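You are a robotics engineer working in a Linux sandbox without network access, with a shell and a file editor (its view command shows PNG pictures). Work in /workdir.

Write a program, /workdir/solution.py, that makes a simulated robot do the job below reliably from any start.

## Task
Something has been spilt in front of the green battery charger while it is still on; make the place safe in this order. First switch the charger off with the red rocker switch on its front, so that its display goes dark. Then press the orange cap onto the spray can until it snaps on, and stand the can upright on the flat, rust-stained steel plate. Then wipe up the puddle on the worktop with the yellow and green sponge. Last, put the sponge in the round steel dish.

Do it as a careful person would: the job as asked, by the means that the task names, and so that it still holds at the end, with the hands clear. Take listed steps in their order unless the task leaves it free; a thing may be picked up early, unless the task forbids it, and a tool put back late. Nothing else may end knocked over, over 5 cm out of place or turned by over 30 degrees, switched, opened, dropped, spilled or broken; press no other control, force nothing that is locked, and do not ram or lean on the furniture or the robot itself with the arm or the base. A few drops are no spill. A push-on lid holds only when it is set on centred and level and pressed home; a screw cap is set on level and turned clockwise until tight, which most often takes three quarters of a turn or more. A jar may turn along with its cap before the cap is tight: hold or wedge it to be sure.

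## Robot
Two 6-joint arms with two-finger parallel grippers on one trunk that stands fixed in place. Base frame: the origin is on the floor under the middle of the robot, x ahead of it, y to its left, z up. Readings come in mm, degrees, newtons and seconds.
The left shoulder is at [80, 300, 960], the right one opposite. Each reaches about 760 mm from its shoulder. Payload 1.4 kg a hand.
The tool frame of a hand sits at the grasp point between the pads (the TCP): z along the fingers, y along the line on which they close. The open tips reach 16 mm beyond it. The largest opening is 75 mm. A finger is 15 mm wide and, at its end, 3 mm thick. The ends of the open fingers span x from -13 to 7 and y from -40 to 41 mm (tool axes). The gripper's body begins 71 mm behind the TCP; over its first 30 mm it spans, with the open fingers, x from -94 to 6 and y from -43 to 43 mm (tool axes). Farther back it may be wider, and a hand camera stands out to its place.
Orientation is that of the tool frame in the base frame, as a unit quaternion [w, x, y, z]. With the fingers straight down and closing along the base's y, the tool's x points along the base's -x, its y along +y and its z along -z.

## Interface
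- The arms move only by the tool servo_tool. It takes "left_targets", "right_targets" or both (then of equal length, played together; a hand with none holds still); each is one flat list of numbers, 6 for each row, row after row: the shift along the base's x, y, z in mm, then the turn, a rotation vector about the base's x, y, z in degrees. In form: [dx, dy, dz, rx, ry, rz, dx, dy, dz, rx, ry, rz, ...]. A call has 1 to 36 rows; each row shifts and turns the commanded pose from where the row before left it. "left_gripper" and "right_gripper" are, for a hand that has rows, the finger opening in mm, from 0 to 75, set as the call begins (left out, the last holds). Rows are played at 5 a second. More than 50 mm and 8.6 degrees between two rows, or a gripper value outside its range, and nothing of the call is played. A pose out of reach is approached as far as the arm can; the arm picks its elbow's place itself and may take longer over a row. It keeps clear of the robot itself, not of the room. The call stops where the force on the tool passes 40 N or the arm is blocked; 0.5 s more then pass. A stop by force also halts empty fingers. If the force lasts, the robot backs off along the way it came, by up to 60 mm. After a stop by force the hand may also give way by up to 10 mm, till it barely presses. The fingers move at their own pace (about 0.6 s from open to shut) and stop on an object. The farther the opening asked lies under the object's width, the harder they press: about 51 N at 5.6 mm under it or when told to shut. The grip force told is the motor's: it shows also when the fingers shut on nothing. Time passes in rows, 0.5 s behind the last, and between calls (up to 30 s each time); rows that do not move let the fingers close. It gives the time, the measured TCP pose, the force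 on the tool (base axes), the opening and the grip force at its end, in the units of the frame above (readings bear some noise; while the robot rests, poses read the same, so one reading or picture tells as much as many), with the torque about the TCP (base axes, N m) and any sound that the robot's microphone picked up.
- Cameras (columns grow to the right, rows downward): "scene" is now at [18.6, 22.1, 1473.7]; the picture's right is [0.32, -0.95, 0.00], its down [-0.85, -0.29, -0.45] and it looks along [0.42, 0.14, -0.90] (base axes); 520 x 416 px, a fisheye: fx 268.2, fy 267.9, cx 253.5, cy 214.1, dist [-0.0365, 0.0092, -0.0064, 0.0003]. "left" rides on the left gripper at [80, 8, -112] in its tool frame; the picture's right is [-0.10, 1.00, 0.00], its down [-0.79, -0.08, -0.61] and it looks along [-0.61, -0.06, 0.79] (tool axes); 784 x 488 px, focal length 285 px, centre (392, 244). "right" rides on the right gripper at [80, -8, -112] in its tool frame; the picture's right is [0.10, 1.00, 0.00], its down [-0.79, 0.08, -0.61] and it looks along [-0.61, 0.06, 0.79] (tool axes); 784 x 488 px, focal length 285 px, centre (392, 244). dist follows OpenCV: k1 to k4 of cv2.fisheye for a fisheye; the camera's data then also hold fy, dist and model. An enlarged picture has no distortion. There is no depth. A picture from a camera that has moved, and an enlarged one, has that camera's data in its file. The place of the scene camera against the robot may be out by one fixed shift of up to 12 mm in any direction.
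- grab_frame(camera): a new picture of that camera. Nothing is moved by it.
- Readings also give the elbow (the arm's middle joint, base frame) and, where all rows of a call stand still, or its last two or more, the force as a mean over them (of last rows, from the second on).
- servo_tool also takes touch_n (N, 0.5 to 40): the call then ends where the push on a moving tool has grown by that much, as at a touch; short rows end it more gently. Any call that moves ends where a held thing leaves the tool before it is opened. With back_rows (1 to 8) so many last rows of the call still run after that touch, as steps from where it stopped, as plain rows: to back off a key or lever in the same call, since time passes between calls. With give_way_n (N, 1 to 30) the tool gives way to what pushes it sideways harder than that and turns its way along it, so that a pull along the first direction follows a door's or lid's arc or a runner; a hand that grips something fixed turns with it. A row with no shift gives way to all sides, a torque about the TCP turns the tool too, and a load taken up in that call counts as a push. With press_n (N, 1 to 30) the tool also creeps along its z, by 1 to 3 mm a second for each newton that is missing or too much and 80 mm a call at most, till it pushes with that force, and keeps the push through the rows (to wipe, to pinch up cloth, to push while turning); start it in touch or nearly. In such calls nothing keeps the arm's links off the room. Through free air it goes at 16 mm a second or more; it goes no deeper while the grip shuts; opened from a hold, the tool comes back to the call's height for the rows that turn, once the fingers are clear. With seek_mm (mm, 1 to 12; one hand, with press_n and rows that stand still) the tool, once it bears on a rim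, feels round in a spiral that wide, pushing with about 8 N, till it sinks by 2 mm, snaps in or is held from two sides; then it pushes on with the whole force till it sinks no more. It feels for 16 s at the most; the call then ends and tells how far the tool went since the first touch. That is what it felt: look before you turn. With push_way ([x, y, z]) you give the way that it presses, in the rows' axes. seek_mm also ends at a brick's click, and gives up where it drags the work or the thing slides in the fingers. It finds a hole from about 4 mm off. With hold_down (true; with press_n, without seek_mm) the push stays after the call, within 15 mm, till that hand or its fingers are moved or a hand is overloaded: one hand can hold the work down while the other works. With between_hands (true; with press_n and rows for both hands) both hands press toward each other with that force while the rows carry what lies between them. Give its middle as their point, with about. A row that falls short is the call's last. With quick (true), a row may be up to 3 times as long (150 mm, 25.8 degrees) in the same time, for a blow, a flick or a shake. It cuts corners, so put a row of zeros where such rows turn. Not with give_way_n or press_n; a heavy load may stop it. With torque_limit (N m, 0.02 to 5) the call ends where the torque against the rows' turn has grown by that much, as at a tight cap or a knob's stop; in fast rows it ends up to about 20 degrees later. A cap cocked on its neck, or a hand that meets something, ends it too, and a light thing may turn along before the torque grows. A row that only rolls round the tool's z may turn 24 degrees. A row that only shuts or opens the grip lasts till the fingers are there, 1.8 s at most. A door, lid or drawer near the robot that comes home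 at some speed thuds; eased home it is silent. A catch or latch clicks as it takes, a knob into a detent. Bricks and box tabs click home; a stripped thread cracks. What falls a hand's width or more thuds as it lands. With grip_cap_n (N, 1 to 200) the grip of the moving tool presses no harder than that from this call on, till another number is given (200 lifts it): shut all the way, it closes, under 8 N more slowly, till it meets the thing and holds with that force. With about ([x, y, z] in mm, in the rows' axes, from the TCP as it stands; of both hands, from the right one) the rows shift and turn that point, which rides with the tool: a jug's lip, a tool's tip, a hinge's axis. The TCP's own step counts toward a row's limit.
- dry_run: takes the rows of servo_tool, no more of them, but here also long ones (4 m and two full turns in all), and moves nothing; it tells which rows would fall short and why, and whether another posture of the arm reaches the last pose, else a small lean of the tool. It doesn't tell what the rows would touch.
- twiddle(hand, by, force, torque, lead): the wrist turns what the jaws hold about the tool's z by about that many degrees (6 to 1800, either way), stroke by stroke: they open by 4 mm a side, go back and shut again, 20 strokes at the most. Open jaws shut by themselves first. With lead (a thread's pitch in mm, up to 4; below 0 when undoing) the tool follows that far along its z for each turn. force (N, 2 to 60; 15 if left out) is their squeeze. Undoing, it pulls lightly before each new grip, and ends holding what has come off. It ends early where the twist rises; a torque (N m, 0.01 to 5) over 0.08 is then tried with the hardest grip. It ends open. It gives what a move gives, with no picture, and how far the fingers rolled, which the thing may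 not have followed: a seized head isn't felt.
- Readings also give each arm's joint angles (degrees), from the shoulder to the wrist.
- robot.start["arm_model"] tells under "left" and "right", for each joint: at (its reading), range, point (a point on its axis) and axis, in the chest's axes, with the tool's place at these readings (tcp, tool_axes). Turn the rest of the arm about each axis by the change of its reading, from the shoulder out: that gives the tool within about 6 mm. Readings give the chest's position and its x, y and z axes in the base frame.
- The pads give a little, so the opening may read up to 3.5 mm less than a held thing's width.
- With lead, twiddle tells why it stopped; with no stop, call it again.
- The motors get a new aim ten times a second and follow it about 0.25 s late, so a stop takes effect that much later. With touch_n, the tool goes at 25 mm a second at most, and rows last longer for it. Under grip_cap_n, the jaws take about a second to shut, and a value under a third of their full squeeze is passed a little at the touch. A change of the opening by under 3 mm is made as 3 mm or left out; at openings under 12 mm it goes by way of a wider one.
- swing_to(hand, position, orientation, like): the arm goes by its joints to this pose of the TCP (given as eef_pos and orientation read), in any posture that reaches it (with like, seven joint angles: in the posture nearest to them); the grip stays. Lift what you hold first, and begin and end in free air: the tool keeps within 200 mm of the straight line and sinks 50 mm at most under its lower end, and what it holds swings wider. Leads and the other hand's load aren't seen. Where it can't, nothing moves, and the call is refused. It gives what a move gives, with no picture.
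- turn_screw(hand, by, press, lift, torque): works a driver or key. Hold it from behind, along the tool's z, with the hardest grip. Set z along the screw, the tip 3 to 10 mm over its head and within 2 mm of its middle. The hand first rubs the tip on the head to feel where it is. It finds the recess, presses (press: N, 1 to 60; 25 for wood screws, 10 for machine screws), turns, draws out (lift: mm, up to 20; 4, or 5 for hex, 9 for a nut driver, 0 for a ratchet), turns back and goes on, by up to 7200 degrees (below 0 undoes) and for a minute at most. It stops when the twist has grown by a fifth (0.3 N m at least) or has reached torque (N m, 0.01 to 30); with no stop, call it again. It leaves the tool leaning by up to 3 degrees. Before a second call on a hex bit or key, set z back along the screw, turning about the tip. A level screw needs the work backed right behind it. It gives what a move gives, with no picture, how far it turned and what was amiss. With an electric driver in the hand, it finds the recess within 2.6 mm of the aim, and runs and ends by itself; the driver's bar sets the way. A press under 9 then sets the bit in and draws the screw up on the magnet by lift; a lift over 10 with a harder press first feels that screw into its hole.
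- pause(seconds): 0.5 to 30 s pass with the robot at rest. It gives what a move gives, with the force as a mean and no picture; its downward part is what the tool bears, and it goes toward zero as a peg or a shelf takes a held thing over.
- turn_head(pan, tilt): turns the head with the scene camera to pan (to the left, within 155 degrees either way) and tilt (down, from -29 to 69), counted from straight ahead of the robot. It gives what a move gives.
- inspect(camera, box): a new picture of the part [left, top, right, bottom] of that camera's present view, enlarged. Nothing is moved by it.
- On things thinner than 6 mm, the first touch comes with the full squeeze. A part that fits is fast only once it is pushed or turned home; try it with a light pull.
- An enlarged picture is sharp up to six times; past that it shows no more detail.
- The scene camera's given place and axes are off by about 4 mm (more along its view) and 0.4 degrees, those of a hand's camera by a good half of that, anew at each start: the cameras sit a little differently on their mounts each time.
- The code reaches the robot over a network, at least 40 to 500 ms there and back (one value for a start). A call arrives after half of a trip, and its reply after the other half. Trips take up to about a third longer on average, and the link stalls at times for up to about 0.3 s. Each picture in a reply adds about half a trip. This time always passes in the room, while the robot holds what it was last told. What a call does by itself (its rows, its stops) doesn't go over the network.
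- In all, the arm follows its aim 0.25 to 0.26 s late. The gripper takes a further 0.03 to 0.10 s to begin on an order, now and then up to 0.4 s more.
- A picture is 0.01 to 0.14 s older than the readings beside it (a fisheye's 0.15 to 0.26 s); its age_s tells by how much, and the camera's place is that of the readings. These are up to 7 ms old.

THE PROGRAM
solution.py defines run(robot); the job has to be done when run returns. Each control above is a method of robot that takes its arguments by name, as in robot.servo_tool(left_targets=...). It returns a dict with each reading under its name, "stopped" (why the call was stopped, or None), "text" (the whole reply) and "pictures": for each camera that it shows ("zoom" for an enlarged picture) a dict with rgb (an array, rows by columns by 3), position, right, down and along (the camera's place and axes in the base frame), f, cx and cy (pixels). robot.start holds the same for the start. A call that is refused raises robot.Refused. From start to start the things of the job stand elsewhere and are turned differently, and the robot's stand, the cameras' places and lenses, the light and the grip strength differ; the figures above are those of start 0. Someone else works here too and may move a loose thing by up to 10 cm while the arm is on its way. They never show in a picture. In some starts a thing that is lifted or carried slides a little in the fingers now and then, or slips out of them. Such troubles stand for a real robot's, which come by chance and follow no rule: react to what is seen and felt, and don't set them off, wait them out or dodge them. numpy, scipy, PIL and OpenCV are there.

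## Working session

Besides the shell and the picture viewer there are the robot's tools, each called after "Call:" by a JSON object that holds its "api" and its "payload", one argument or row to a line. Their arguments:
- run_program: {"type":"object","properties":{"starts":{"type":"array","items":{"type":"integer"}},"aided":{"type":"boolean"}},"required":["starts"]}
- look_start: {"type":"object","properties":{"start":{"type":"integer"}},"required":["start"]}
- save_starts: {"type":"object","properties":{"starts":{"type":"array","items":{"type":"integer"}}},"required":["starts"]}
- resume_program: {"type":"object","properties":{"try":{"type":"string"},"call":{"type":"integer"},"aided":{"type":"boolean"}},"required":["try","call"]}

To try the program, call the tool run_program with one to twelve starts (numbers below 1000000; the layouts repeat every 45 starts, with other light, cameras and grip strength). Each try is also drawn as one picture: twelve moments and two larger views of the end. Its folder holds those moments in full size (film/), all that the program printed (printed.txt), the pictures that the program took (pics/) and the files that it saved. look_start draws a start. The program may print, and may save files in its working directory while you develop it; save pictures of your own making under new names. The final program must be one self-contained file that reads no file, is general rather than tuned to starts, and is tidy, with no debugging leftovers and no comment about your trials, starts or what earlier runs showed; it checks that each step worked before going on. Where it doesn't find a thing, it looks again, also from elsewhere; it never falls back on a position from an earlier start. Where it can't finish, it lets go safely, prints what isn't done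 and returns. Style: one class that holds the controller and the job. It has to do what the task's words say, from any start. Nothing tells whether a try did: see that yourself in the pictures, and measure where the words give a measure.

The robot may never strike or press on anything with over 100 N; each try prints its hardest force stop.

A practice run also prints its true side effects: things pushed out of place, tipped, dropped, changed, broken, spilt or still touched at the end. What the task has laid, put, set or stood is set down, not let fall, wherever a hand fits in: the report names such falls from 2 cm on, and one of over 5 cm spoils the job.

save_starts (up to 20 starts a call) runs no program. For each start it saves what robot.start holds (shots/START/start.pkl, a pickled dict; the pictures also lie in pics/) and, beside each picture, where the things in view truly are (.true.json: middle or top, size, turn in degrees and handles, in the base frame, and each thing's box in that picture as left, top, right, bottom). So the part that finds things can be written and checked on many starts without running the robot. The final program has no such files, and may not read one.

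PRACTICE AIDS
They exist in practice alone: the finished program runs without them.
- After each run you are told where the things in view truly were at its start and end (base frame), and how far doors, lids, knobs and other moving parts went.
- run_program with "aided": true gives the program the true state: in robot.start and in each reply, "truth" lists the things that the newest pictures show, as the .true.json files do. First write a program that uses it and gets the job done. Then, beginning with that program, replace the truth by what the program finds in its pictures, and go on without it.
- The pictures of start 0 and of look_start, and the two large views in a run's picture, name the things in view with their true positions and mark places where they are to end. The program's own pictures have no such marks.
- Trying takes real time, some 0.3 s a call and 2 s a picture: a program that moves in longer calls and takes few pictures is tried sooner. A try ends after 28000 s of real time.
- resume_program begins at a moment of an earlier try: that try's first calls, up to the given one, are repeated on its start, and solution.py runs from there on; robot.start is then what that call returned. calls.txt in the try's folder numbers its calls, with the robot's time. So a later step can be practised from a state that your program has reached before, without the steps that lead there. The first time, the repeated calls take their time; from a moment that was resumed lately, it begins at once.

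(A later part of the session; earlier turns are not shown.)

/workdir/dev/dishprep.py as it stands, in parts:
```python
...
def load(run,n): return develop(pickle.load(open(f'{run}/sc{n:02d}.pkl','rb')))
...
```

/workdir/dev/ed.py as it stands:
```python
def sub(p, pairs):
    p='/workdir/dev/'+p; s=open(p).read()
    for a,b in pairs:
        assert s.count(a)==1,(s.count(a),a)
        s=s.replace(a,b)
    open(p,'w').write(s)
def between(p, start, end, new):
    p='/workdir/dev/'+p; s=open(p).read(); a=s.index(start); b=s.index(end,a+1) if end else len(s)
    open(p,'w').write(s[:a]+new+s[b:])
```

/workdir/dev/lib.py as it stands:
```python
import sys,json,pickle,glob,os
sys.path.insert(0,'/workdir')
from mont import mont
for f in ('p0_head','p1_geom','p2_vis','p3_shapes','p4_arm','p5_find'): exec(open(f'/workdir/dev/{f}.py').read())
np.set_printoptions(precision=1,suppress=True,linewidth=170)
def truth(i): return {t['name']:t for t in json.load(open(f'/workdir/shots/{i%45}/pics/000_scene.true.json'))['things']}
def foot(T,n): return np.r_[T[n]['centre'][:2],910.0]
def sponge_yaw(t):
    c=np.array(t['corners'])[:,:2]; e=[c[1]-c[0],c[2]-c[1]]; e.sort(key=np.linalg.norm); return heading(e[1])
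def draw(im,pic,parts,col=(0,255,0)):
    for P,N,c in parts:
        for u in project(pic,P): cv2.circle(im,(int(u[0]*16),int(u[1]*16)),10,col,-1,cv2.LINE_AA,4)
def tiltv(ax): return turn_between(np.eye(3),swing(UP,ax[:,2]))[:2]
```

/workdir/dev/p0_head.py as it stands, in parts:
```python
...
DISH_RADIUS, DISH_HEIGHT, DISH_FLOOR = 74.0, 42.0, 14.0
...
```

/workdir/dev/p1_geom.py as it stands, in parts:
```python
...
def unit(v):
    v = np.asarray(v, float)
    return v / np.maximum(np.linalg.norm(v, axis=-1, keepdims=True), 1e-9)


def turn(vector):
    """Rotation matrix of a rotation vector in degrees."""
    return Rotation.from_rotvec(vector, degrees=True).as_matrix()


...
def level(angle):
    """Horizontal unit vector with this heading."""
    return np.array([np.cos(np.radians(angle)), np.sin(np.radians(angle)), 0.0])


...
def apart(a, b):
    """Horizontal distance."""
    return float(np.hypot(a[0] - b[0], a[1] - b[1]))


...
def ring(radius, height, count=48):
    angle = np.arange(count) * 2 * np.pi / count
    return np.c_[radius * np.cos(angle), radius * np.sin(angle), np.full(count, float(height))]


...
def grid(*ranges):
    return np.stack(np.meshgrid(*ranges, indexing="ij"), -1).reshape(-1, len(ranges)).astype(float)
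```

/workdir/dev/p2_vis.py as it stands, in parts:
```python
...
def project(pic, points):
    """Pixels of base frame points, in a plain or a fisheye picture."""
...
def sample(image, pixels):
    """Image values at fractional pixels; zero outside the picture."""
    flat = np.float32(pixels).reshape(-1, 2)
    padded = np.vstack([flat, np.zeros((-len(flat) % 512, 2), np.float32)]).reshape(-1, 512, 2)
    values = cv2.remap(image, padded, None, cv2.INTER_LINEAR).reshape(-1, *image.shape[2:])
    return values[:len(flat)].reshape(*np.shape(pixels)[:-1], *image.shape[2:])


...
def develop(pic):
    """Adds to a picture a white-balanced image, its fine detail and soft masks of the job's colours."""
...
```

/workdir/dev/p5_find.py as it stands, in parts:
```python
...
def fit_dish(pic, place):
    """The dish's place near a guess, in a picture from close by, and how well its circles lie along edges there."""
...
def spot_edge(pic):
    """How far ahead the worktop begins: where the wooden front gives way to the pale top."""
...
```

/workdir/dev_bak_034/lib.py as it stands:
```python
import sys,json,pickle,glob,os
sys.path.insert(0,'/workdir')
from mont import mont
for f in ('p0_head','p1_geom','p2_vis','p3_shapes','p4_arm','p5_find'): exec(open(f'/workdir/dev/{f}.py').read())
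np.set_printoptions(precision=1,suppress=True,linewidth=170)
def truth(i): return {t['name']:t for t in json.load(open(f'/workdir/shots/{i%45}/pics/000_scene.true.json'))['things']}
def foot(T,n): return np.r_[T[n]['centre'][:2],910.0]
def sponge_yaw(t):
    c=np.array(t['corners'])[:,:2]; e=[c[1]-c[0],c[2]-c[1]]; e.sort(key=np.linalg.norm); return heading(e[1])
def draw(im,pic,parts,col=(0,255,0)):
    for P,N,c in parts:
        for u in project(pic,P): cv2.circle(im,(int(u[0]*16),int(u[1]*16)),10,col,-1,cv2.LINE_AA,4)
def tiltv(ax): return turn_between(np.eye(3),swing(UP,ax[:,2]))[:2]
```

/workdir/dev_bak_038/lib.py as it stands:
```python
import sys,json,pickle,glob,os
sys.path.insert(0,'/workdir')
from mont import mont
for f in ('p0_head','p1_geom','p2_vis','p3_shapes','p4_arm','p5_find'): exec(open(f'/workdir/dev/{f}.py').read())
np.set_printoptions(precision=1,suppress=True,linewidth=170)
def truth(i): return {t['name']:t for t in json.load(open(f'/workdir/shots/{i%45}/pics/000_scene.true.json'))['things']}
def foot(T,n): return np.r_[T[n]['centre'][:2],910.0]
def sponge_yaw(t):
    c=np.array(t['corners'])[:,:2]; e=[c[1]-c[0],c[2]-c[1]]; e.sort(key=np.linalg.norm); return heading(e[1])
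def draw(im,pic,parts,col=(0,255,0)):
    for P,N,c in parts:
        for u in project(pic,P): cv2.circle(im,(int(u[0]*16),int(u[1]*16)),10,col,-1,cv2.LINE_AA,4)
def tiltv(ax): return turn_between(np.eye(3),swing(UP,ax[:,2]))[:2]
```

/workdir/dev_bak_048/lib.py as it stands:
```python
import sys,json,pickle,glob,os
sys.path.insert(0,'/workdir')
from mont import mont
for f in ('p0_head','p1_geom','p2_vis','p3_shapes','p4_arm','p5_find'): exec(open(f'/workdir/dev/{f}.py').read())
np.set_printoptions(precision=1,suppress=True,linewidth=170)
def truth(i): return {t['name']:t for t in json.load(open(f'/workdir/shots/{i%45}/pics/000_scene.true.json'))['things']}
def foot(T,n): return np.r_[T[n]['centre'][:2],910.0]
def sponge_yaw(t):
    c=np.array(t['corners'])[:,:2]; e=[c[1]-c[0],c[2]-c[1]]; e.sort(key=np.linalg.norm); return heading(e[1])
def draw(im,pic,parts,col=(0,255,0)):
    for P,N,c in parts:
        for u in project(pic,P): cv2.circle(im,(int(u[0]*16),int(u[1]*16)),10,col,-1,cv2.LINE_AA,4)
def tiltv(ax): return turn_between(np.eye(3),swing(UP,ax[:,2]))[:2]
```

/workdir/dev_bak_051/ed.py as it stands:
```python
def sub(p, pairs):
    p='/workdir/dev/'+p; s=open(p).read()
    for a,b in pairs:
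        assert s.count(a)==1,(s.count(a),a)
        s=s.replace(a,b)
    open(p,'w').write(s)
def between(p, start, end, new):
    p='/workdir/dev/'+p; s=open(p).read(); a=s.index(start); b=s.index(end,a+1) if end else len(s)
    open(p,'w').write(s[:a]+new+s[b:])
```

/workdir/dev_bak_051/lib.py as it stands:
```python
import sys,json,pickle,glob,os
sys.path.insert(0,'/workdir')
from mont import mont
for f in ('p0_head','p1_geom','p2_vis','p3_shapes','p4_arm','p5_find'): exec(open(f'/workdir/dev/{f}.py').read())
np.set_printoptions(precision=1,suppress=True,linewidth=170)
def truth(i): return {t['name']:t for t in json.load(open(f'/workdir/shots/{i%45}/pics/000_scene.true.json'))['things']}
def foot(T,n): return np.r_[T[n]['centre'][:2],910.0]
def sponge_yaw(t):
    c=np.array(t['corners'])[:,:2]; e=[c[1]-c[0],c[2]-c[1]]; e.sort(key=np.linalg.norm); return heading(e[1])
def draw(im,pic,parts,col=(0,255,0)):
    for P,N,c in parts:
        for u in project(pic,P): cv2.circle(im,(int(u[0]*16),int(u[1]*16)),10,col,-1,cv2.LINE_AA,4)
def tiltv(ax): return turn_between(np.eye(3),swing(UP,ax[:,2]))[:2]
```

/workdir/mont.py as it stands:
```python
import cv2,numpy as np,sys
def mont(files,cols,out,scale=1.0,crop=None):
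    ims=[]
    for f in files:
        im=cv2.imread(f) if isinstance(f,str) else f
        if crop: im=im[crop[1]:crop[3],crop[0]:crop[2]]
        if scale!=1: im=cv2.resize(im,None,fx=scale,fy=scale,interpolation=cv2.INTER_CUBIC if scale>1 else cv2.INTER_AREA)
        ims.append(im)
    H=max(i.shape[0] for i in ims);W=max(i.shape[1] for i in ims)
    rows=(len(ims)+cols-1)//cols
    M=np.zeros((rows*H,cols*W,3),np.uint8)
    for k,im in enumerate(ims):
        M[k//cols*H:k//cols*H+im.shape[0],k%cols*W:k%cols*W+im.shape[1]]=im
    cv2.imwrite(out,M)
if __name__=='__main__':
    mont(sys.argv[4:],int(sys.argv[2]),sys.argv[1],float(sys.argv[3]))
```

Call:
{"api": "run_program", "payload": {
  "starts": [168,171,162,31,174,175,176,177,178,179,180,181]
}}

```text
start 168: the program ran to its end; ended at 283 s after 220 calls; force stops 0; side effects: none; picture: runs/052_start168/film.png
truly, at the start (base frame, mm): charger switch middle [619.0, 180.0, 979.0], turned to 12.0 degrees (shut -12.0, open 12.0); brake cleaner can middle [562.0, 241.0, 991.0], turned 15.0 degrees; steel plate middle [520.0, 365.0, 916.0], turned 0.0 degrees; sponge middle [485.0, -329.0, 926.0]; steel parts dish middle [610.0, -280.0, 931.0], turned -90.0 degrees; lid middle [500.0, 140.0, 933.0], turned -90.0 degrees; eighth drawer middle [610.0, -505.0, 757.0], slid to 0.0 (shut 0.0, open 420.0); battery charger middle [700.0, 240.0, 997.0], turned -90.0 degrees; seventh drawer middle [610.0, 49.0, 757.0], slid to 0.0 (shut 0.0, open 420.0); socket case lid middle [571.0, 634.0, 920.0], turned to -0.0 degrees (shut 180.0, open 0.0); red charger lead middle [717.0, 187.0, 921.0]; black charger lead middle [730.0, 236.0, 915.0]; sixth drawer middle [610.0, 580.0, 757.0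], slid to 0.0 (shut 0.0, open 420.0)
truly, at the end (base frame, mm): charger switch middle [619.0, 180.0, 977.0], turned to -12.0 degrees (shut -12.0, open 12.0); brake cleaner can middle [528.0, 369.0, 1003.0], turned 28.0 degrees; steel plate middle [520.0, 365.0, 916.0], turned 0.0 degrees; sponge middle [610.0, -285.0, 940.0]; steel parts dish middle [610.0, -280.0, 931.0], turned -90.0 degrees; lid middle [528.0, 369.0, 1075.0], turned -64.0 degrees; socket case lid middle [571.0, 634.0, 920.0], turned to -0.0 degrees (shut 180.0, open 0.0)
truly, parts that move: charger switch turns from -12 (shut) to 12 (open) degrees: 12 at the start, -12 to 12 on the way, -12 at the end; eighth drawer slides from 0 (shut) to 420 (open) mm: 0 at the start, 0 to 0 on the way, 0 at the end; seventh drawer slides from 0 (shut) to 420 (open) mm: 0 at the start, 0 to 0 on the way, 0 at the end; socket case lid turns from 180 (shut) to 0 (open) degrees: -0 at the start, -0 to -0 on the way, -0 at the end; sixth drawer slides from 0 (shut) to 420 (open) mm: 0 at the start, 0 to 0 on the way, 0 at the end; nail slides from 0 (shut) to 32 (open) mm: 0 at the start, 0 to 0 on the way, 0 at the end; air switch turns from -12 (shut) to 12 (open) degrees: -12 at the start, -12 to -12 on the way, -12 at the end; boost switch turns from -12 (shut) to 12 (open) degrees: -12 at the start, -12 to -12 on the way, -12 at the end
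The job is done.

start 171: the program ran to its end; ended at 305 s after 193 calls; force stops 0; side effects: none; picture: runs/052_start171/film.png
truly, at the start (base frame, mm): charger switch middle [619.0, 180.0, 979.0], turned to 12.0 degrees (shut -12.0, open 12.0); brake cleaner can middle [541.0, 259.0, 991.0], turned 98.0 degrees; steel plate middle [520.0, 365.0, 916.0], turned 0.0 degrees; sponge middle [462.0, -217.0, 926.0]; steel parts dish middle [610.0, -280.0, 931.0], turned -90.0 degrees; lid middle [500.0, 140.0, 933.0], turned -90.0 degrees; eighth drawer middle [610.0, -505.0, 757.0], slid to 0.0 (shut 0.0, open 420.0); battery charger middle [700.0, 240.0, 997.0], turned -90.0 degrees; seventh drawer middle [610.0, 49.0, 757.0], slid to 0.0 (shut 0.0, open 420.0); red charger lead middle [717.0, 187.0, 921.0]; socket case lid middle [571.0, 634.0, 920.0], turned to -0.0 degrees (shut 180.0, open 0.0); black charger lead middle [730.0, 236.0, 915.0]; sixth drawer middle [610.0, 580.0, 757.0], slid to 0.0 (shut 0.0, open 420.0)
truly, at the end (base frame, mm): charger switch middle [619.0, 180.0, 977.0], turned to -11.9 degrees (shut -12.0, open 12.0); brake cleaner can middle [523.0, 362.0, 1003.0], turned 112.0 degrees; steel plate middle [520.0, 365.0, 916.0], turned 0.0 degrees; sponge middle [615.0, -281.0, 940.0]; steel parts dish middle [610.0, -280.0, 931.0], turned -90.0 degrees; lid middle [523.0, 362.0, 1075.0], turned -61.0 degrees; socket case lid middle [571.0, 634.0, 920.0], turned to -0.0 degrees (shut 180.0, open 0.0)
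truly, parts that move: charger switch turns from -12 (shut) to 12 (open) degrees: 12 at the start, -12 to 12 on the way, -11.9 at the end; eighth drawer slides from 0 (shut) to 420 (open) mm: 0 at the start, 0 to 0 on the way, 0 at the end; seventh drawer slides from 0 (shut) to 420 (open) mm: 0 at the start, 0 to 0 on the way, 0 at the end; socket case lid turns from 180 (shut) to 0 (open) degrees: -0 at the start, -0 to -0 on the way, -0 at the end; sixth drawer slides from 0 (shut) to 420 (open) mm: 0 at the start, 0 to 0 on the way, 0 at the end; nail slides from 0 (shut) to 32 (open) mm: 0 at the start, 0 to 0 on the way, 0 at the end; air switch turns from -12 (shut) to 12 (open) degrees: -12 at the start, -12 to -12 on the way, -12 at the end; boost switch turns from -12 (shut) to 12 (open) degrees: -12 at the start, -12 to -12 on the way, -12 at the end
The job is done.

start 162: the program ran to its end; ended at 374 s after 220 calls; force stops 0; side effects: none; picture: runs/052_start162/film.png
truly, at the start (base frame, mm): charger switch middle [719.0, 180.0, 979.0], turned to 12.0 degrees (shut -12.0, open 12.0); brake cleaner can middle [652.0, 247.0, 991.0], turned -121.0 degrees; steel plate middle [620.0, 365.0, 916.0], turned 0.0 degrees; sponge middle [695.0, -236.0, 926.0]; steel parts dish middle [675.0, -390.0, 931.0], turned -100.0 degrees; lid middle [600.0, 140.0, 933.0], turned -90.0 degrees; eighth drawer middle [710.0, -505.0, 757.0], slid to 0.0 (shut 0.0, open 420.0); battery charger middle [800.0, 240.0, 997.0], turned -90.0 degrees; seventh drawer middle [710.0, 49.0, 757.0], slid to 0.0 (shut 0.0, open 420.0); socket case lid middle [671.0, 634.0, 920.0], turned to -0.0 degrees (shut 180.0, open 0.0); red charger lead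 middle [817.0, 187.0, 921.0]; black charger lead middle [830.0, 236.0, 915.0]; sixth drawer middle [710.0, 580.0, 757.0], slid to 0.0 (shut 0.0, open 420.0)
truly, at the end (base frame, mm): charger switch middle [719.0, 180.0, 977.0], turned to -12.0 degrees (shut -12.0, open 12.0); brake cleaner can middle [625.0, 361.0, 1003.0], turned -110.0 degrees; steel plate middle [620.0, 365.0, 916.0], turned 0.0 degrees; sponge middle [678.0, -385.0, 940.0]; steel parts dish middle [675.0, -390.0, 931.0], turned -100.0 degrees; lid middle [625.0, 361.0, 1075.0], turned -69.0 degrees
truly, parts that move: charger switch turns from -12 (shut) to 12 (open) degrees: 12 at the start, -12 to 12 on the way, -12 at the end; eighth drawer slides from 0 (shut) to 420 (open) mm: 0 at the start, 0 to 0 on the way, 0 at the end; seventh drawer slides from 0 (shut) to 420 (open) mm: 0 at the start, 0 to 0 on the way, 0 at the end; socket case lid turns from 180 (shut) to 0 (open) degrees: -0 at the start, -0 to -0 on the way, -0 at the end; sixth drawer slides from 0 (shut) to 420 (open) mm: 0 at the start, 0 to 0 on the way, 0 at the end; nail slides from 0 (shut) to 32 (open) mm: 0 at the start, 0 to 0 on the way, 0 at the end; test button slides from 0 (shut) to 2 (open) mm: -0 at the start, -0 to -0 on the way, -0 at the end; light button slides from 0 (shut) to 2 (open) mm: -0 at the start, -0 to -0 on the way, -0 at the end
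The job is done.

start 31: the program ran to its end; ended at 253 s after 199 calls; force stops 0; side effects: none; picture: runs/052_start31/film.png
truly, at the start (base frame, mm): charger switch middle [669.0, 180.0, 979.0], turned to 12.0 degrees (shut -12.0, open 12.0); brake cleaner can middle [507.0, 239.0, 991.0], turned 121.0 degrees; steel plate middle [570.0, 365.0, 916.0], turned 0.0 degrees; sponge middle [530.0, -220.0, 926.0]; steel parts dish middle [615.0, -363.0, 931.0], turned -160.0 degrees; lid middle [550.0, 140.0, 933.0], turned -90.0 degrees; eighth drawer middle [660.0, -505.0, 757.0], slid to 0.0 (shut 0.0, open 420.0)
truly, at the end (base frame, mm): charger switch middle [669.0, 180.0, 977.0], turned to -11.9 degrees (shut -12.0, open 12.0); brake cleaner can middle [576.0, 362.0, 1003.0], turned 137.0 degrees; steel plate middle [570.0, 365.0, 916.0], turned 0.0 degrees; sponge middle [620.0, -362.0, 940.0]; steel parts dish middle [615.0, -363.0, 931.0], turned -160.0 degrees; lid middle [576.0, 362.0, 1075.0], turned -111.0 degrees; socket case lid middle [621.0, 634.0, 920.0], turned to -0.0 degrees (shut 180.0, open 0.0)
truly, parts that move: charger switch turns from -12 (shut) to 12 (open) degrees: 12 at the start, -11.9 to 12 on the way, -11.9 at the end; eighth drawer slides from 0 (shut) to 420 (open) mm: 0 at the start, 0 to 0 on the way, 0 at the end; socket case lid turns from 180 (shut) to 0 (open) degrees: -0 at the start, -0 to -0 on the way, -0 at the end; seventh drawer slides from 0 (shut) to 420 (open) mm: 0 at the start, 0 to 0 on the way, 0 at the end; nail slides from 0 (shut) to 32 (open) mm: 0 at the start, 0 to 0 on the way, 0 at the end; sixth drawer slides from 0 (shut) to 420 (open) mm: 0 at the start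, 0 to 0 on the way, 0 at the end; air switch turns from -12 (shut) to 12 (open) degrees: -12 at the start, -12 to -12 on the way, -12 at the end; boost switch turns from -12 (shut) to 12 (open) degrees: -12 at the start, -12 to -12 on the way, -12 at the end
The job is done.

start 174: the program ran to its end; ended at 355 s after 219 calls; force stops 0; side effects: none; picture: runs/052_start174/film.png
truly, at the start (base frame, mm): charger switch middle [619.0, 130.0, 979.0], turned to 12.0 degrees (shut -12.0, open 12.0); brake cleaner can middle [545.0, 177.0, 991.0], turned -177.0 degrees; steel plate middle [520.0, 315.0, 916.0], turned 0.0 degrees; sponge middle [473.0, -359.0, 926.0]; steel parts dish middle [610.0, -330.0, 931.0], turned -90.0 degrees; lid middle [500.0, 90.0, 933.0], turned -90.0 degrees; socket case lid middle [571.0, 584.0, 920.0], turned to -0.0 degrees (shut 180.0, open 0.0); sixth drawer middle [610.0, 530.0, 757.0], slid to 0.0 (shut 0.0, open 420.0); eighth drawer middle [610.0, -555.0, 757.0], slid to 0.0 (shut 0.0, open 420.0); battery charger middle [700.0, 190.0, 997.0], turned -90.0 degrees; black charger lead middle [730.0, 186.0, 915.0]; red charger lead middle [717.0, 137.0, 921.0]; seventh drawer middle [610.0, -1.0, 757.0], slid to 0.0 (shut 0.0, open 420.0)
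truly, at the end (base frame, mm): charger switch middle [619.0, 130.0, 977.0], turned to -12.0 degrees (shut -12.0, open 12.0); brake cleaner can middle [522.0, 320.0, 1003.0], turned -160.0 degrees; steel plate middle [520.0, 315.0, 916.0], turned 0.0 degrees; sponge middle [604.0, -257.0, 940.0]; steel parts dish middle [597.0, -260.0, 931.0], turned -85.0 degrees; lid middle [522.0, 320.0, 1075.0], turned -71.0 degrees; socket case lid middle [571.0, 584.0, 920.0], turned to -0.0 degrees (shut 180.0, open 0.0)
truly, parts that move: charger switch turns from -12 (shut) to 12 (open) degrees: 12 at the start, -12 to 12 on the way, -12 at the end; socket case lid turns from 180 (shut) to 0 (open) degrees: -0 at the start, -0 to -0 on the way, -0 at the end; sixth drawer slides from 0 (shut) to 420 (open) mm: 0 at the start, 0 to 0 on the way, 0 at the end; eighth drawer slides from 0 (shut) to 420 (open) mm: 0 at the start, 0 to 0 on the way, 0 at the end; seventh drawer slides from 0 (shut) to 420 (open) mm: 0 at the start, 0 to 0 on the way, 0 at the end; nail slides from 0 (shut) to 32 (open) mm: 0 at the start, 0 to 0 on the way, 0 at the end; air switch turns from -12 (shut) to 12 (open) degrees: -12 at the start, -12 to -12 on the way, -12 at the end; boost switch turns from -12 (shut) to 12 (open) degrees: -12 at the start, -12 to -12 on the way, -12 at the end
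Trouble: the dish seems to have been moved.
The job is done.

start 175: the program ran to its end; ended at 317 s after 225 calls; force stops 0; side effects: none; picture: runs/052_start175/film.png
truly, at the start (base frame, mm): charger switch middle [719.0, 230.0, 979.0], turned to 12.0 degrees (shut -12.0, open 12.0); brake cleaner can middle [658.0, 299.0, 991.0], turned -8.0 degrees; steel plate middle [620.0, 415.0, 916.0], turned 0.0 degrees; sponge middle [570.0, -209.0, 926.0]; steel parts dish middle [711.0, -354.0, 931.0], turned -91.0 degrees; lid middle [600.0, 190.0, 933.0], turned -90.0 degrees; eighth drawer middle [710.0, -455.0, 757.0], slid to 0.0 (shut 0.0, open 420.0); seventh drawer middle [710.0, 99.0, 757.0], slid to 0.0 (shut 0.0, open 420.0); battery charger middle [800.0, 290.0, 997.0], turned -90.0 degrees; red charger lead middle [817.0, 237.0, 921.0]
truly, at the end (base frame, mm): charger switch middle [719.0, 230.0, 977.0], turned to -12.0 degrees (shut -12.0, open 12.0); brake cleaner can middle [618.0, 412.0, 1003.0], turned 4.0 degrees; steel plate middle [620.0, 415.0, 916.0], turned 0.0 degrees; sponge middle [716.0, -350.0, 940.0]; steel parts dish middle [711.0, -354.0, 931.0], turned -91.0 degrees; lid middle [618.0, 412.0, 1075.0], turned -67.0 degrees
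truly, parts that move: charger switch turns from -12 (shut) to 12 (open) degrees: 12 at the start, -12 to 12 on the way, -12 at the end; eighth drawer slides from 0 (shut) to 420 (open) mm: 0 at the start, 0 to 0 on the way, 0 at the end; seventh drawer slides from 0 (shut) to 420 (open) mm: 0 at the start, 0 to 0 on the way, 0 at the end; nail slides from 0 (shut) to 32 (open) mm: 0 at the start, 0 to 0 on the way, 0 at the end; socket case lid turns from 180 (shut) to 0 (open) degrees: -0 at the start, -0 to -0 on the way, -0 at the end; sixth drawer slides from 0 (shut) to 420 (open) mm: 0 at the start, 0 to 0 on the way, 0 at the end; boost switch turns from -12 (shut) to 12 (open) degrees: -12 at the start, -12 to -12 on the way, -12 at the end; air switch turns from -12 (shut) to 12 (open) degrees: -12 at the start, -12 to -12 on the way, -12 at the end
The job is done.

start 176: the program ran to its end; ended at 414 s after 231 calls; force stops 0; side effects: none; picture: runs/052_start176/film.png
truly, at the start (base frame, mm): charger switch middle [719.0, 180.0, 979.0], turned to 12.0 degrees (shut -12.0, open 12.0); brake cleaner can middle [615.0, 235.0, 991.0], turned -157.0 degrees; steel plate middle [620.0, 365.0, 916.0], turned 0.0 degrees; sponge middle [571.0, -195.0, 926.0]; steel parts dish middle [686.0, -347.0, 931.0], turned -4.0 degrees; lid middle [600.0, 140.0, 933.0], turned -90.0 degrees; eighth drawer middle [710.0, -505.0, 757.0], slid to 0.0 (shut 0.0, open 420.0); battery charger middle [800.0, 240.0, 997.0], turned -90.0 degrees; seventh drawer middle [710.0, 49.0, 757.0], slid to 0.0 (shut 0.0, open 420.0); socket case lid middle [671.0, 634.0, 920.0], turned to -0.0 degrees (shut 180.0, open 0.0); red charger lead middle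 [817.0, 187.0, 921.0]; sixth drawer middle [710.0, 580.0, 757.0], slid to 0.0 (shut 0.0, open 420.0); black charger lead middle [830.0, 236.0, 915.0]
truly, at the end (base frame, mm): charger switch middle [719.0, 180.0, 977.0], turned to -12.0 degrees (shut -12.0, open 12.0); brake cleaner can middle [619.0, 362.0, 1003.0], turned -146.0 degrees; steel plate middle [620.0, 365.0, 916.0], turned 0.0 degrees; sponge middle [685.0, -343.0, 940.0]; steel parts dish middle [686.0, -347.0, 931.0], turned -4.0 degrees; lid middle [619.0, 362.0, 1075.0], turned -120.0 degrees
truly, parts that move: charger switch turns from -12 (shut) to 12 (open) degrees: 12 at the start, -12 to 12 on the way, -12 at the end; eighth drawer slides from 0 (shut) to 420 (open) mm: 0 at the start, 0 to 0 on the way, 0 at the end; seventh drawer slides from 0 (shut) to 420 (open) mm: 0 at the start, 0 to 0 on the way, 0 at the end; socket case lid turns from 180 (shut) to 0 (open) degrees: -0 at the start, -0 to -0 on the way, -0 at the end; sixth drawer slides from 0 (shut) to 420 (open) mm: 0 at the start, 0 to 0 on the way, 0 at the end; nail slides from 0 (shut) to 32 (open) mm: 0 at the start, 0 to 0 on the way, 0 at the end; boost switch turns from -12 (shut) to 12 (open) degrees: -12 at the start, -12 to -12 on the way, -12 at the end; air switch turns from -12 (shut) to 12 (open) degrees: -12 at the start, -12 to -12 on the way, -12 at the end
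The job is done.

start 177: the program ran to its end; ended at 298 s after 222 calls; force stops 0; side effects: none; picture: runs/052_start177/film.png
truly, at the start (base frame, mm): charger switch middle [719.0, 180.0, 979.0], turned to 12.0 degrees (shut -12.0, open 12.0); brake cleaner can middle [585.0, 248.0, 991.0], turned -67.0 degrees; steel plate middle [620.0, 365.0, 916.0], turned 0.0 degrees; sponge middle [566.0, -246.0, 926.0]; steel parts dish middle [710.0, -280.0, 931.0], turned -90.0 degrees; lid middle [600.0, 140.0, 933.0], turned -90.0 degrees; eighth drawer middle [710.0, -505.0, 757.0], slid to 0.0 (shut 0.0, open 420.0); battery charger middle [800.0, 240.0, 997.0], turned -90.0 degrees; seventh drawer middle [710.0, 49.0, 757.0], slid to 0.0 (shut 0.0, open 420.0); red charger lead middle [817.0, 187.0, 921.0]; socket case lid middle [671.0, 634.0, 920.0], turned to -0.0 degrees (shut 180.0, open 0.0); black charger lead middle [830.0, 236.0, 915.0]; sixth drawer middle [710.0, 580.0, 757.0], slid to 0.0 (shut 0.0, open 420.0)
truly, at the end (base frame, mm): charger switch middle [719.0, 180.0, 977.0], turned to -12.0 degrees (shut -12.0, open 12.0); brake cleaner can middle [627.0, 369.0, 1003.0], turned -56.0 degrees; steel plate middle [620.0, 365.0, 916.0], turned 0.0 degrees; sponge middle [714.0, -275.0, 940.0]; steel parts dish middle [710.0, -280.0, 931.0], turned -90.0 degrees; lid middle [627.0, 369.0, 1075.0], turned -93.0 degrees
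truly, parts that move: charger switch turns from -12 (shut) to 12 (open) degrees: 12 at the start, -12 to 12 on the way, -12 at the end; eighth drawer slides from 0 (shut) to 420 (open) mm: 0 at the start, 0 to 0 on the way, 0 at the end; seventh drawer slides from 0 (shut) to 420 (open) mm: 0 at the start, 0 to 0 on the way, 0 at the end; socket case lid turns from 180 (shut) to 0 (open) degrees: -0 at the start, -0 to -0 on the way, -0 at the end; sixth drawer slides from 0 (shut) to 420 (open) mm: 0 at the start, 0 to 0 on the way, 0 at the end; nail slides from 0 (shut) to 32 (open) mm: 0 at the start, 0 to 0 on the way, 0 at the end; air switch turns from -12 (shut) to 12 (open) degrees: -12 at the start, -12 to -12 on the way, -12 at the end; boost switch turns from -12 (shut) to 12 (open) degrees: -12 at the start, -12 to -12 on the way, -12 at the end
The job is done.

start 178: the program ran to its end; ended at 366 s after 221 calls; force stops 0; side effects: none; picture: runs/052_start178/film.png
truly, at the start (base frame, mm): charger switch middle [719.0, 180.0, 979.0], turned to 12.0 degrees (shut -12.0, open 12.0); brake cleaner can middle [561.0, 261.0, 991.0], turned -5.0 degrees; steel plate middle [620.0, 365.0, 916.0], turned 0.0 degrees; sponge middle [545.0, -323.0, 926.0]; steel parts dish middle [714.0, -304.0, 931.0], turned -169.0 degrees; lid middle [600.0, 140.0, 933.0], turned -90.0 degrees; eighth drawer middle [710.0, -505.0, 757.0], slid to 0.0 (shut 0.0, open 420.0)
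truly, at the end (base frame, mm): charger switch middle [719.0, 180.0, 977.0], turned to -12.0 degrees (shut -12.0, open 12.0); brake cleaner can middle [616.0, 359.0, 1003.0], turned 5.0 degrees; steel plate middle [620.0, 365.0, 916.0], turned 0.0 degrees; sponge middle [723.0, -302.0, 940.0]; steel parts dish middle [714.0, -304.0, 931.0], turned -169.0 degrees; lid middle [616.0, 359.0, 1075.0], turned -78.0 degrees
truly, parts that move: charger switch turns from -12 (shut) to 12 (open) degrees: 12 at the start, -12 to 12 on the way, -12 at the end; eighth drawer slides from 0 (shut) to 420 (open) mm: 0 at the start, 0 to 0 on the way, 0 at the end; seventh drawer slides from 0 (shut) to 420 (open) mm: 0 at the start, 0 to 0 on the way, 0 at the end; socket case lid turns from 180 (shut) to 0 (open) degrees: -0 at the start, -0 to -0 on the way, -0 at the end; sixth drawer slides from 0 (shut) to 420 (open) mm: 0 at the start, 0 to 0 on the way, 0 at the end; nail slides from 0 (shut) to 32 (open) mm: 0 at the start, 0 to 0 on the way, 0 at the end; air switch turns from -12 (shut) to 12 (open) degrees: -12 at the start, -12 to -12 on the way, -12 at the end; boost switch turns from -12 (shut) to 12 (open) degrees: -12 at the start, -12 to -12 on the way, -12 at the end
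The job is done.

start 179: the program ran to its end; ended at 315 s after 202 calls; force stops 0; side effects: none; picture: runs/052_start179/film.png
truly, at the start (base frame, mm): charger switch middle [719.0, 180.0, 979.0], turned to 12.0 degrees (shut -12.0, open 12.0); brake cleaner can middle [561.0, 252.0, 991.0], turned 83.0 degrees; steel plate middle [620.0, 365.0, 916.0], turned 0.0 degrees; sponge middle [551.0, -305.0, 926.0]; steel parts dish middle [710.0, -280.0, 931.0], turned -90.0 degrees; lid middle [600.0, 140.0, 933.0], turned -90.0 degrees; seventh drawer middle [710.0, 49.0, 757.0], slid to 0.0 (shut 0.0, open 420.0); eighth drawer middle [710.0, -505.0, 757.0], slid to 0.0 (shut 0.0, open 420.0); battery charger middle [800.0, 240.0, 997.0], turned -90.0 degrees; red charger lead middle [817.0, 187.0, 921.0]; black charger lead middle [830.0, 236.0, 915.0]
truly, at the end (base frame, mm): charger switch middle [719.0, 180.0, 977.0], turned to -12.0 degrees (shut -12.0, open 12.0); brake cleaner can middle [624.0, 367.0, 1003.0], turned 96.0 degrees; steel plate middle [620.0, 365.0, 916.0], turned 0.0 degrees; sponge middle [712.0, -282.0, 940.0]; steel parts dish middle [710.0, -280.0, 931.0], turned -90.0 degrees; lid middle [624.0, 367.0, 1075.0], turned -92.0 degrees
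truly, parts that move: charger switch turns from -12 (shut) to 12 (open) degrees: 12 at the start, -12 to 12 on the way, -12 at the end; seventh drawer slides from 0 (shut) to 420 (open) mm: 0 at the start, 0 to 0 on the way, 0 at the end; eighth drawer slides from 0 (shut) to 420 (open) mm: 0 at the start, 0 to 0 on the way, 0 at the end; socket case lid turns from 180 (shut) to 0 (open) degrees: -0 at the start, -0 to -0 on the way, -0 at the end; sixth drawer slides from 0 (shut) to 420 (open) mm: 0 at the start, 0 to 0 on the way, 0 at the end; nail slides from 0 (shut) to 32 (open) mm: 0 at the start, 0 to 0 on the way, 0 at the end; air switch turns from -12 (shut) to 12 (open) degrees: -12 at the start, -12 to -12 on the way, -12 at the end; boost switch turns from -12 (shut) to 12 (open) degrees: -12 at the start, -12 to -12 on the way, -12 at the end
The job is done.

start 180: the program ran to its end; ended at 250 s after 194 calls; force stops 0; side effects: none; picture: runs/052_start180/film.png
truly, at the start (base frame, mm): charger switch middle [669.0, 180.0, 979.0], turned to 12.0 degrees (shut -12.0, open 12.0); brake cleaner can middle [546.0, 249.0, 991.0], turned -34.0 degrees; steel plate middle [570.0, 365.0, 916.0], turned 0.0 degrees; sponge middle [512.0, -203.0, 926.0]; steel parts dish middle [664.0, -301.0, 931.0], turned -100.0 degrees; lid middle [550.0, 140.0, 933.0], turned -90.0 degrees; eighth drawer middle [660.0, -505.0, 757.0], slid to 0.0 (shut 0.0, open 420.0)
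truly, at the end (base frame, mm): charger switch middle [669.0, 180.0, 977.0], turned to -12.0 degrees (shut -12.0, open 12.0); brake cleaner can middle [570.0, 362.0, 1003.0], turned -23.0 degrees; steel plate middle [570.0, 365.0, 916.0], turned 0.0 degrees; sponge middle [662.0, -298.0, 940.0]; steel parts dish middle [664.0, -301.0, 931.0], turned -100.0 degrees; lid middle [570.0, 362.0, 1075.0], turned -94.0 degrees; socket case lid middle [621.0, 634.0, 920.0], turned to -0.0 degrees (shut 180.0, open 0.0)
truly, parts that move: charger switch turns from -12 (shut) to 12 (open) degrees: 12 at the start, -12 to 12 on the way, -12 at the end; eighth drawer slides from 0 (shut) to 420 (open) mm: 0 at the start, 0 to 0 on the way, 0 at the end; socket case lid turns from 180 (shut) to 0 (open) degrees: -0 at the start, -0 to -0 on the way, -0 at the end; seventh drawer slides from 0 (shut) to 420 (open) mm: 0 at the start, 0 to 0 on the way, 0 at the end; nail slides from 0 (shut) to 32 (open) mm: 0 at the start, 0 to 0 on the way, 0 at the end; sixth drawer slides from 0 (shut) to 420 (open) mm: 0 at the start, 0 to 0 on the way, 0 at the end; boost switch turns from -12 (shut) to 12 (open) degrees: -12 at the start, -12 to -12 on the way, -12 at the end; test button slides from 0 (shut) to 2 (open) mm: -0 at the start, -0 to -0 on the way, -0 at the end
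The job is done.

start 181: the program ran to its end; ended at 259 s after 204 calls; force stops 0; side effects: none; picture: runs/052_start181/film.png
truly, at the start (base frame, mm): charger switch middle [669.0, 180.0, 979.0], turned to 12.0 degrees (shut -12.0, open 12.0); brake cleaner can middle [560.0, 242.0, 991.0], turned 26.0 degrees; steel plate middle [540.0, 380.0, 916.0], turned -1.0 degrees; sponge middle [510.0, -319.0, 926.0]; steel parts dish middle [660.0, -280.0, 931.0], turned -90.0 degrees; lid middle [550.0, 140.0, 933.0], turned -90.0 degrees; battery charger middle [750.0, 240.0, 997.0], turned -90.0 degrees; seventh drawer middle [660.0, 49.0, 757.0], slid to 0.0 (shut 0.0, open 420.0); red charger lead middle [767.0, 187.0, 921.0]; black charger lead middle [780.0, 236.0, 915.0]; socket case lid middle [621.0, 634.0, 920.0], turned to -0.0 degrees (shut 180.0, open 0.0); sixth drawer middle [660.0, 580.0, 757.0], slid to 0.0 (shut 0.0, open 420.0); eighth drawer middle [660.0, -505.0, 757.0], slid to 0.0 (shut 0.0, open 420.0); black charger clamp middle [755.0, 33.0, 919.0], turned 180.0 degrees
truly, at the end (base frame, mm): charger switch middle [669.0, 180.0, 977.0], turned to -11.9 degrees (shut -12.0, open 12.0); brake cleaner can middle [544.0, 387.0, 1003.0], turned 45.0 degrees; steel plate middle [540.0, 380.0, 916.0], turned -2.0 degrees; sponge middle [660.0, -283.0, 940.0]; steel parts dish middle [660.0, -280.0, 931.0], turned -90.0 degrees; lid middle [544.0, 387.0, 1075.0], turned -89.0 degrees; socket case lid middle [621.0, 634.0, 920.0], turned to -0.0 degrees (shut 180.0, open 0.0)
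truly, parts that move: charger switch turns from -12 (shut) to 12 (open) degrees: 12 at the start, -11.9 to 12 on the way, -11.9 at the end; seventh drawer slides from 0 (shut) to 420 (open) mm: 0 at the start, 0 to 0 on the way, 0 at the end; socket case lid turns from 180 (shut) to 0 (open) degrees: -0 at the start, -0 to -0 on the way, -0 at the end; sixth drawer slides from 0 (shut) to 420 (open) mm: 0 at the start, 0 to 0 on the way, 0 at the end; eighth drawer slides from 0 (shut) to 420 (open) mm: 0 at the start, 0 to 0 on the way, 0 at the end; nail slides from 0 (shut) to 32 (open) mm: 0 at the start, 0 to 0 on the way, 0 at the end; light button slides from 0 (shut) to 2 (open) mm: -0 at the start, -0 to -0 on the way, -0 at the end; test button slides from 0 (shut) to 2 (open) mm: -0 at the start, -0 to -0 on the way, -0 at the end
The job is done.
```

```bash
cd /workdir && python3 dev/sum.py 052; awk '/STEP wipe/{f=1} f' runs/052_start174/log.txt | grep -E "SURVEY|TROUBLE|DISH|RECHECK|STEP" | cut -c1-200
```

```text
31 settles 48 x1.2 unmet [] [] press; click; snap; wet [1436]; wet None; DISH [2. 0.4 -0.6] 0.51
162 settles 47 x1.3 unmet [] [] press; click; snap; wet [1397]; wet None; DISH [2.6 4. -1.2] 0.52
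168 settles 49 x1.3 unmet [] ['fit56_sponge:0.58'] press; click; snap; wet [1389]; wet None; DISH [10.8 -6.4 -14.6] 0.47
171 settles 42 x1.3 unmet ['2.3/1.8', '4.2/1.6'] [] press; click; snap; wet [1377]; wet None; DISH [5. 5.6 -7.2] 0.57
174 settles 52 x1.3 unmet ['1.9/1.6'] [] press; click; snap; wet [1427]; wet None; DISH [-3.6 -10. -5.2] 0.28; stow_sponge ('the dish seems to have been moved'); DISH [-5.2 -8. -1.6] 0.27
175 settles 48 x1.4 unmet ['2.6/1.8'] [] press; click; snap; wet [1406]; wet None; DISH [2.6 3.4 -6.] 0.57
176 settles 52 x1.4 unmet [] [] press; click; snap; wet [1336]; wet None; DISH [3. 9. 0.] 0.59
177 settles 53 x1.2 unmet ['1.6/1.6'] [] press; click; snap; wet [1427]; wet None; DISH [3.4 8.2 -7.4] 0.61
178 settles 51 x1.2 unmet ['5.3/4.0', '2.3/1.8'] [] press; click; snap; wet [1421]; wet None; DISH [0.2 -0.2 -0.4] 0.54
179 settles 44 x1.4 unmet [] [] press; click; snap; wet [1319]; wet None; DISH [0.4 -6.8 7.] 0.41
180 settles 45 x1.2 unmet [] [] press; click; snap; wet [1422]; wet None; DISH [0.8 4.4 -0.8] 0.41
181 settles 44 x1.4 unmet [] [] press; click; snap; wet [1369]; wet None; DISH [5.4 -0.8 -5.8] 0.58
STEP wipe
SURVEY sc50 414.0 charger [709.9 198.] -1; capped can [537. 335.1] 0; plate [529.4 325.6] 0; sponge [475.9 -361.2] 77; dish [615. -334.] 0;
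SURVEY sc54 414.0 charger [709.9 198.] -1; capped can [537. 335.1] 0; plate [529.4 325.5] 0; sponge [475.9 -361.2] 77; dish [616.5 -334.] 0;
RECHECK sc55 sight/recheck dish: 2mm 0.51;
RECHECK sc57 sight/recheck dish: 0mm 0.50;
RECHECK sc59 sight/recheck dish: 2mm 0.51;
SURVEY sc64 414.0 charger [710. 198.1] -1; capped can [537. 335.1] 0; plate [529.4 325.5] 0; dish [616.5 -332.5] 0;
SURVEY sc70 414.0 charger [710. 198.1] -1; capped can [537. 335.1] 0; plate [529.4 325.6] 0; dish [604.5 -262.] 0;
STEP stow_sponge
SURVEY sc75 414.0 charger [709.9 198.] -1; capped can [537.2 335.2] 0; plate [529.4 325.6] 0; dish [604.5 -262.] 0;
DISH [-3.6 -10. -5.2] 0.28
TROUBLE stow_sponge RuntimeError('the dish seems to have been moved')
STEP regroup
STEP stow_sponge
SURVEY sc81 414.0 charger [709.9 198.] -1; capped can [537.1 335.2] 0; plate [529.4 325.7] 0; dish [604.5 -262.] 0;
DISH [-5.2 -8. -1.6] 0.27
SURVEY sc86 414.0 charger [710. 198.1] -1; capped can [537.1 335.2] 0; plate [529.4 325.5] 0; sponge [623. -264.5] 3; dish [603. -262.] 0;
```

```bash
cd /workdir && python3 - <<'E'
exec(open('dev/lib.py').read())
ims=[]
for f in sorted(glob.glob('runs/052_start174/dish*.pkl'))+glob.glob('runs/052_start168/dish*.pkl')+glob.glob('runs/052_start179/dish*.pkl'):
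    pic,d=pickle.load(open(f,'rb')); pic=develop(pic); p,v=fit_dish(pic,d); print(f,p-d,v)
    im=pic['rgb'][...,::-1].copy()
    for r,h,col in ((74,42,(0,0,255)),(64,14,(0,255,0))):
        for u in project(pic,p+ring(r,h,60)): 
            if abs(u).max()<3000: cv2.circle(im,(int(u[0]),int(u[1])),1,col,-1)
    ims.append(cv2.resize(im[::-1,::-1],(784,488)))
cv2.imwrite('m1.png',np.vstack([np.hstack(ims[:2]),np.hstack(ims[2:])]))
E
```

```text
runs/052_start174/dish77.pkl [ -3.6 -10.   -5.2] 0.2816882346079543
runs/052_start174/dish83.pkl [-5.2 -8.  -1.6] 0.2653843196911179
runs/052_start168/dish86.pkl [ 10.8  -6.4 -14.6] 0.46658801863355476
runs/052_start179/dish77.pkl [ 0.4 -6.8  7. ] 0.413817098553219
```

View /workdir/m1.png

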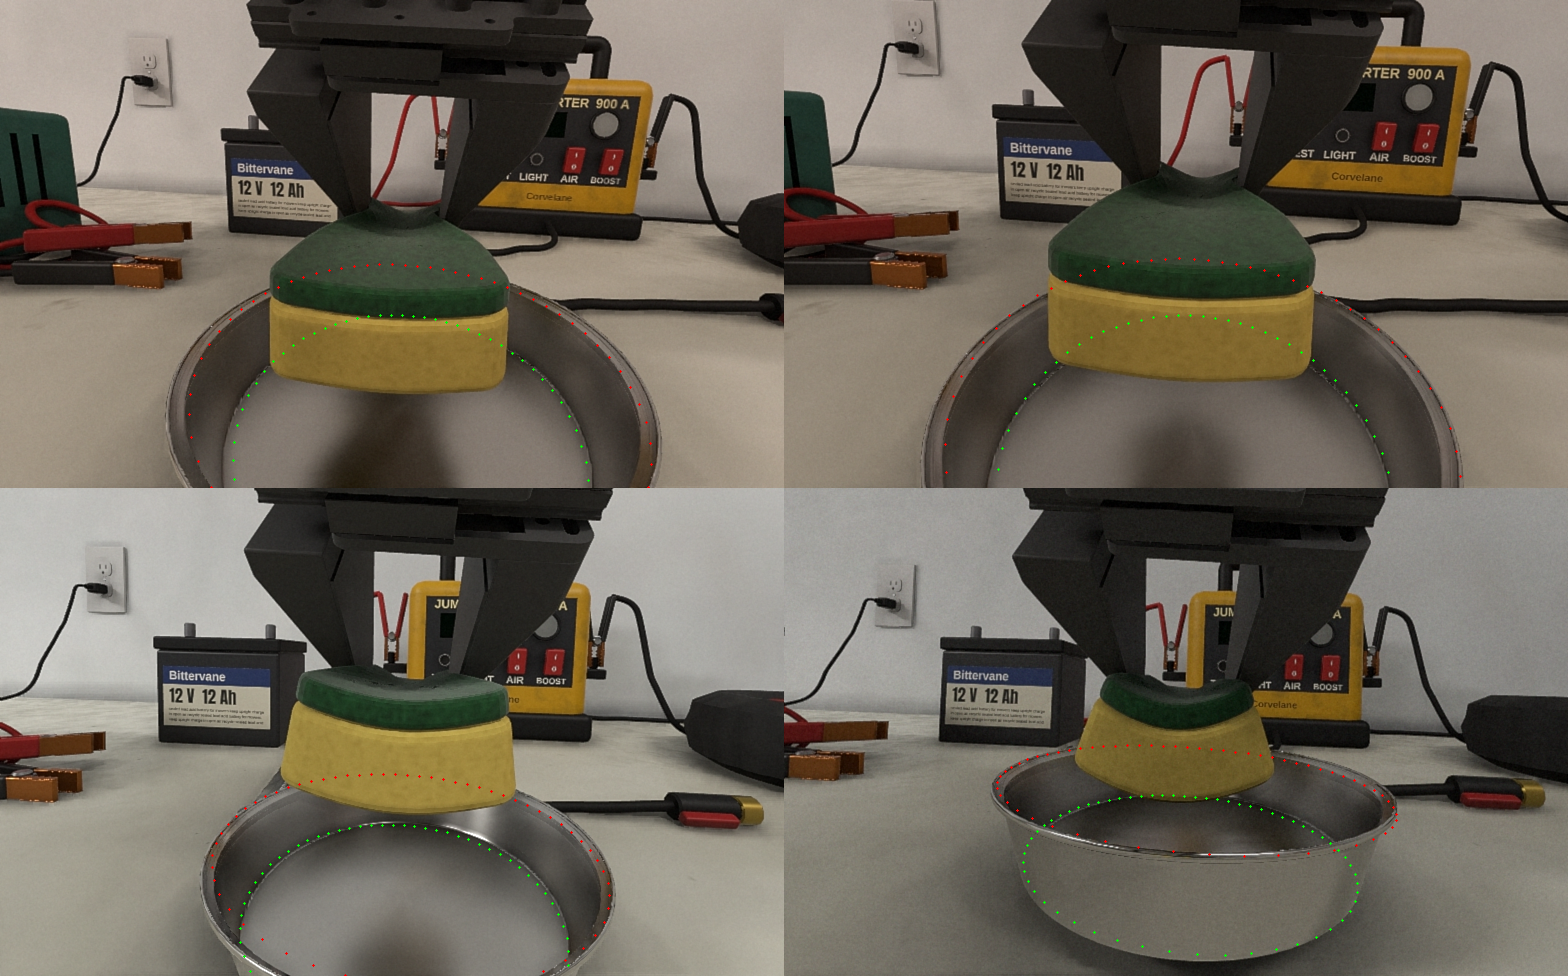

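```bash
cd /workdir && python3 - <<'E'
exec(open('dev/ed.py').read())
between('p5_find.py','def fit_dish(pic, place):','def spot_edge(pic):','''def fit_dish(pic, place):
    """The dish's place near a guess, in a picture from close by, and how well its circles lie along edges there."""
    slope = cv2.Sobel(pic["detail"], cv2.CV_32F, 1, 0) + 1j * cv2.Sobel(pic["detail"], cv2.CV_32F, 0, 1)
    free = np.float32(cv2.blur(pic["sponge"], (9, 9)) < 0.1)
    edges = free * np.minimum(np.abs(slope) / 0.15, 1) * np.exp(2j * np.angle(slope))
    edges, floor = np.float32(np.dstack([edges.real, edges.imag])), ring(DISH_RADIUS - 10, DISH_FLOOR, 60)
    points = np.vstack([ring(DISH_RADIUS, DISH_HEIGHT, 60), floor[floor[:, :2] @ pic["along"][:2] > 0]])
    for blur, steps in ((4, np.arange(-24, 25, 2)), (2.5, np.arange(-3, 4)), (1.2, np.linspace(-1.6, 1.6, 9))):
        places = place + grid(steps, steps, steps[np.abs(steps) < 16])
        pixels, ahead = (project(pic, places[:, None] + points @ turn([0, 0, angle])) for angle in (0, 1))
        found = sample(cv2.GaussianBlur(edges, (0, 0), blur), pixels) @ [1, 1j]
        votes = -np.mean(found * (unit(ahead - pixels) @ [1, -1j]) ** 2, 1).real
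        place = places[np.argmax(votes)]
    return place, float(votes.max() / max(np.mean(sample(free, project(pic, place + points))), 0.4))


''')
E
cat > dev/an55.py <<'E'
exec(open('dev/lib.py').read())
from multiprocessing import Pool
cv2.setNumThreads(1)
S=pickle.load(open('dev/hoverset.pkl','rb'))+glob.glob('runs/05[2-9]*/dish*.pkl')
def one(f):
    D=pickle.load(open(f,'rb')); pic=develop(D[0]); d=D[1] if len(D)==2 else D[3]['dish'][0]
    p,v=fit_dish(pic,d); rng=np.random.default_rng(len(f)+sum(map(ord,f)))
    neg=[]
    for k in range(8):
        off=rng.uniform(25,100)*level(rng.uniform(0,360)); p2,v2=fit_dish(pic,d+(p-d)*[1,1,0]+off); neg.append((v2,np.linalg.norm(off),apart(p2,p),apart(p2,d+(p-d)*[1,1,0]+off)))
    return f,p-d,v,neg
with Pool(2) as p: R=p.map(one,S,4)
v=np.array([r[2] for r in R]); print('pos pct',np.percentile(v,[0,1,2,5,25,50])*100)
n=np.array([x for r in R for x in r[3]]); N=len(n); n=n[(n[:,2]>10)&(n[:,3]<24)]; print(len(n),'of',N,'neg pct',np.percentile(n[:,0],[50,90,95,99,100])*100); print(n[np.argsort(-n[:,0])[:8]]*[100,1,1,1])
print([(r[0][5:],r[1].round().tolist(),round(float(r[2]),2)) for r in sorted(R,key=lambda r:r[2])[:9]])
E
time python3 dev/an55.py
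```

```text
pos pct [34.5 41.6 45.9 53.8 65.2 70.7]
92 of 1064 neg pct [30.6 43.1 47.9 68.6 68.7]
[[68.7 41.4 18.5 23.4]
 [68.6 25.2 18.3 21.8]
 [56.8 74.4 86.9 15.3]
 [50.8 65.3 50.7 14.8]
 [48.  52.9 29.7 23.9]
 [47.7 62.3 70.4 19.6]
 [45.4 42.1 30.6 20.7]
 [44.7 69.1 50.4 23.2]]
[('032_start31/held52.pkl', [16.0, -15.0, 15.0], 0.35), ('051_start168/held85.pkl', [-29.0, -20.0, -18.0], 0.4), ('034_start102/held56.pkl', [2.0, 3.0, -5.0], 0.45), ('038_start132/held76.pkl', [-14.0, -6.0, -8.0], 0.46), ('034_start106/held55.pkl', [-8.0, 8.0, -8.0], 0.48), ('050_start150/held76.pkl', [2.0, 10.0, 3.0], 0.5), ('044_start57/held76.pkl', [1.0, 10.0, -5.0], 0.54), ('051_start173/held76.pkl', [-4.0, -8.0, 2.0], 0.54), ('034_start103/held55.pkl', [1.0, 8.0, -2.0], 0.55)]
real	1m28.197s
user	2m41.708s
sys	0m9.756s
```

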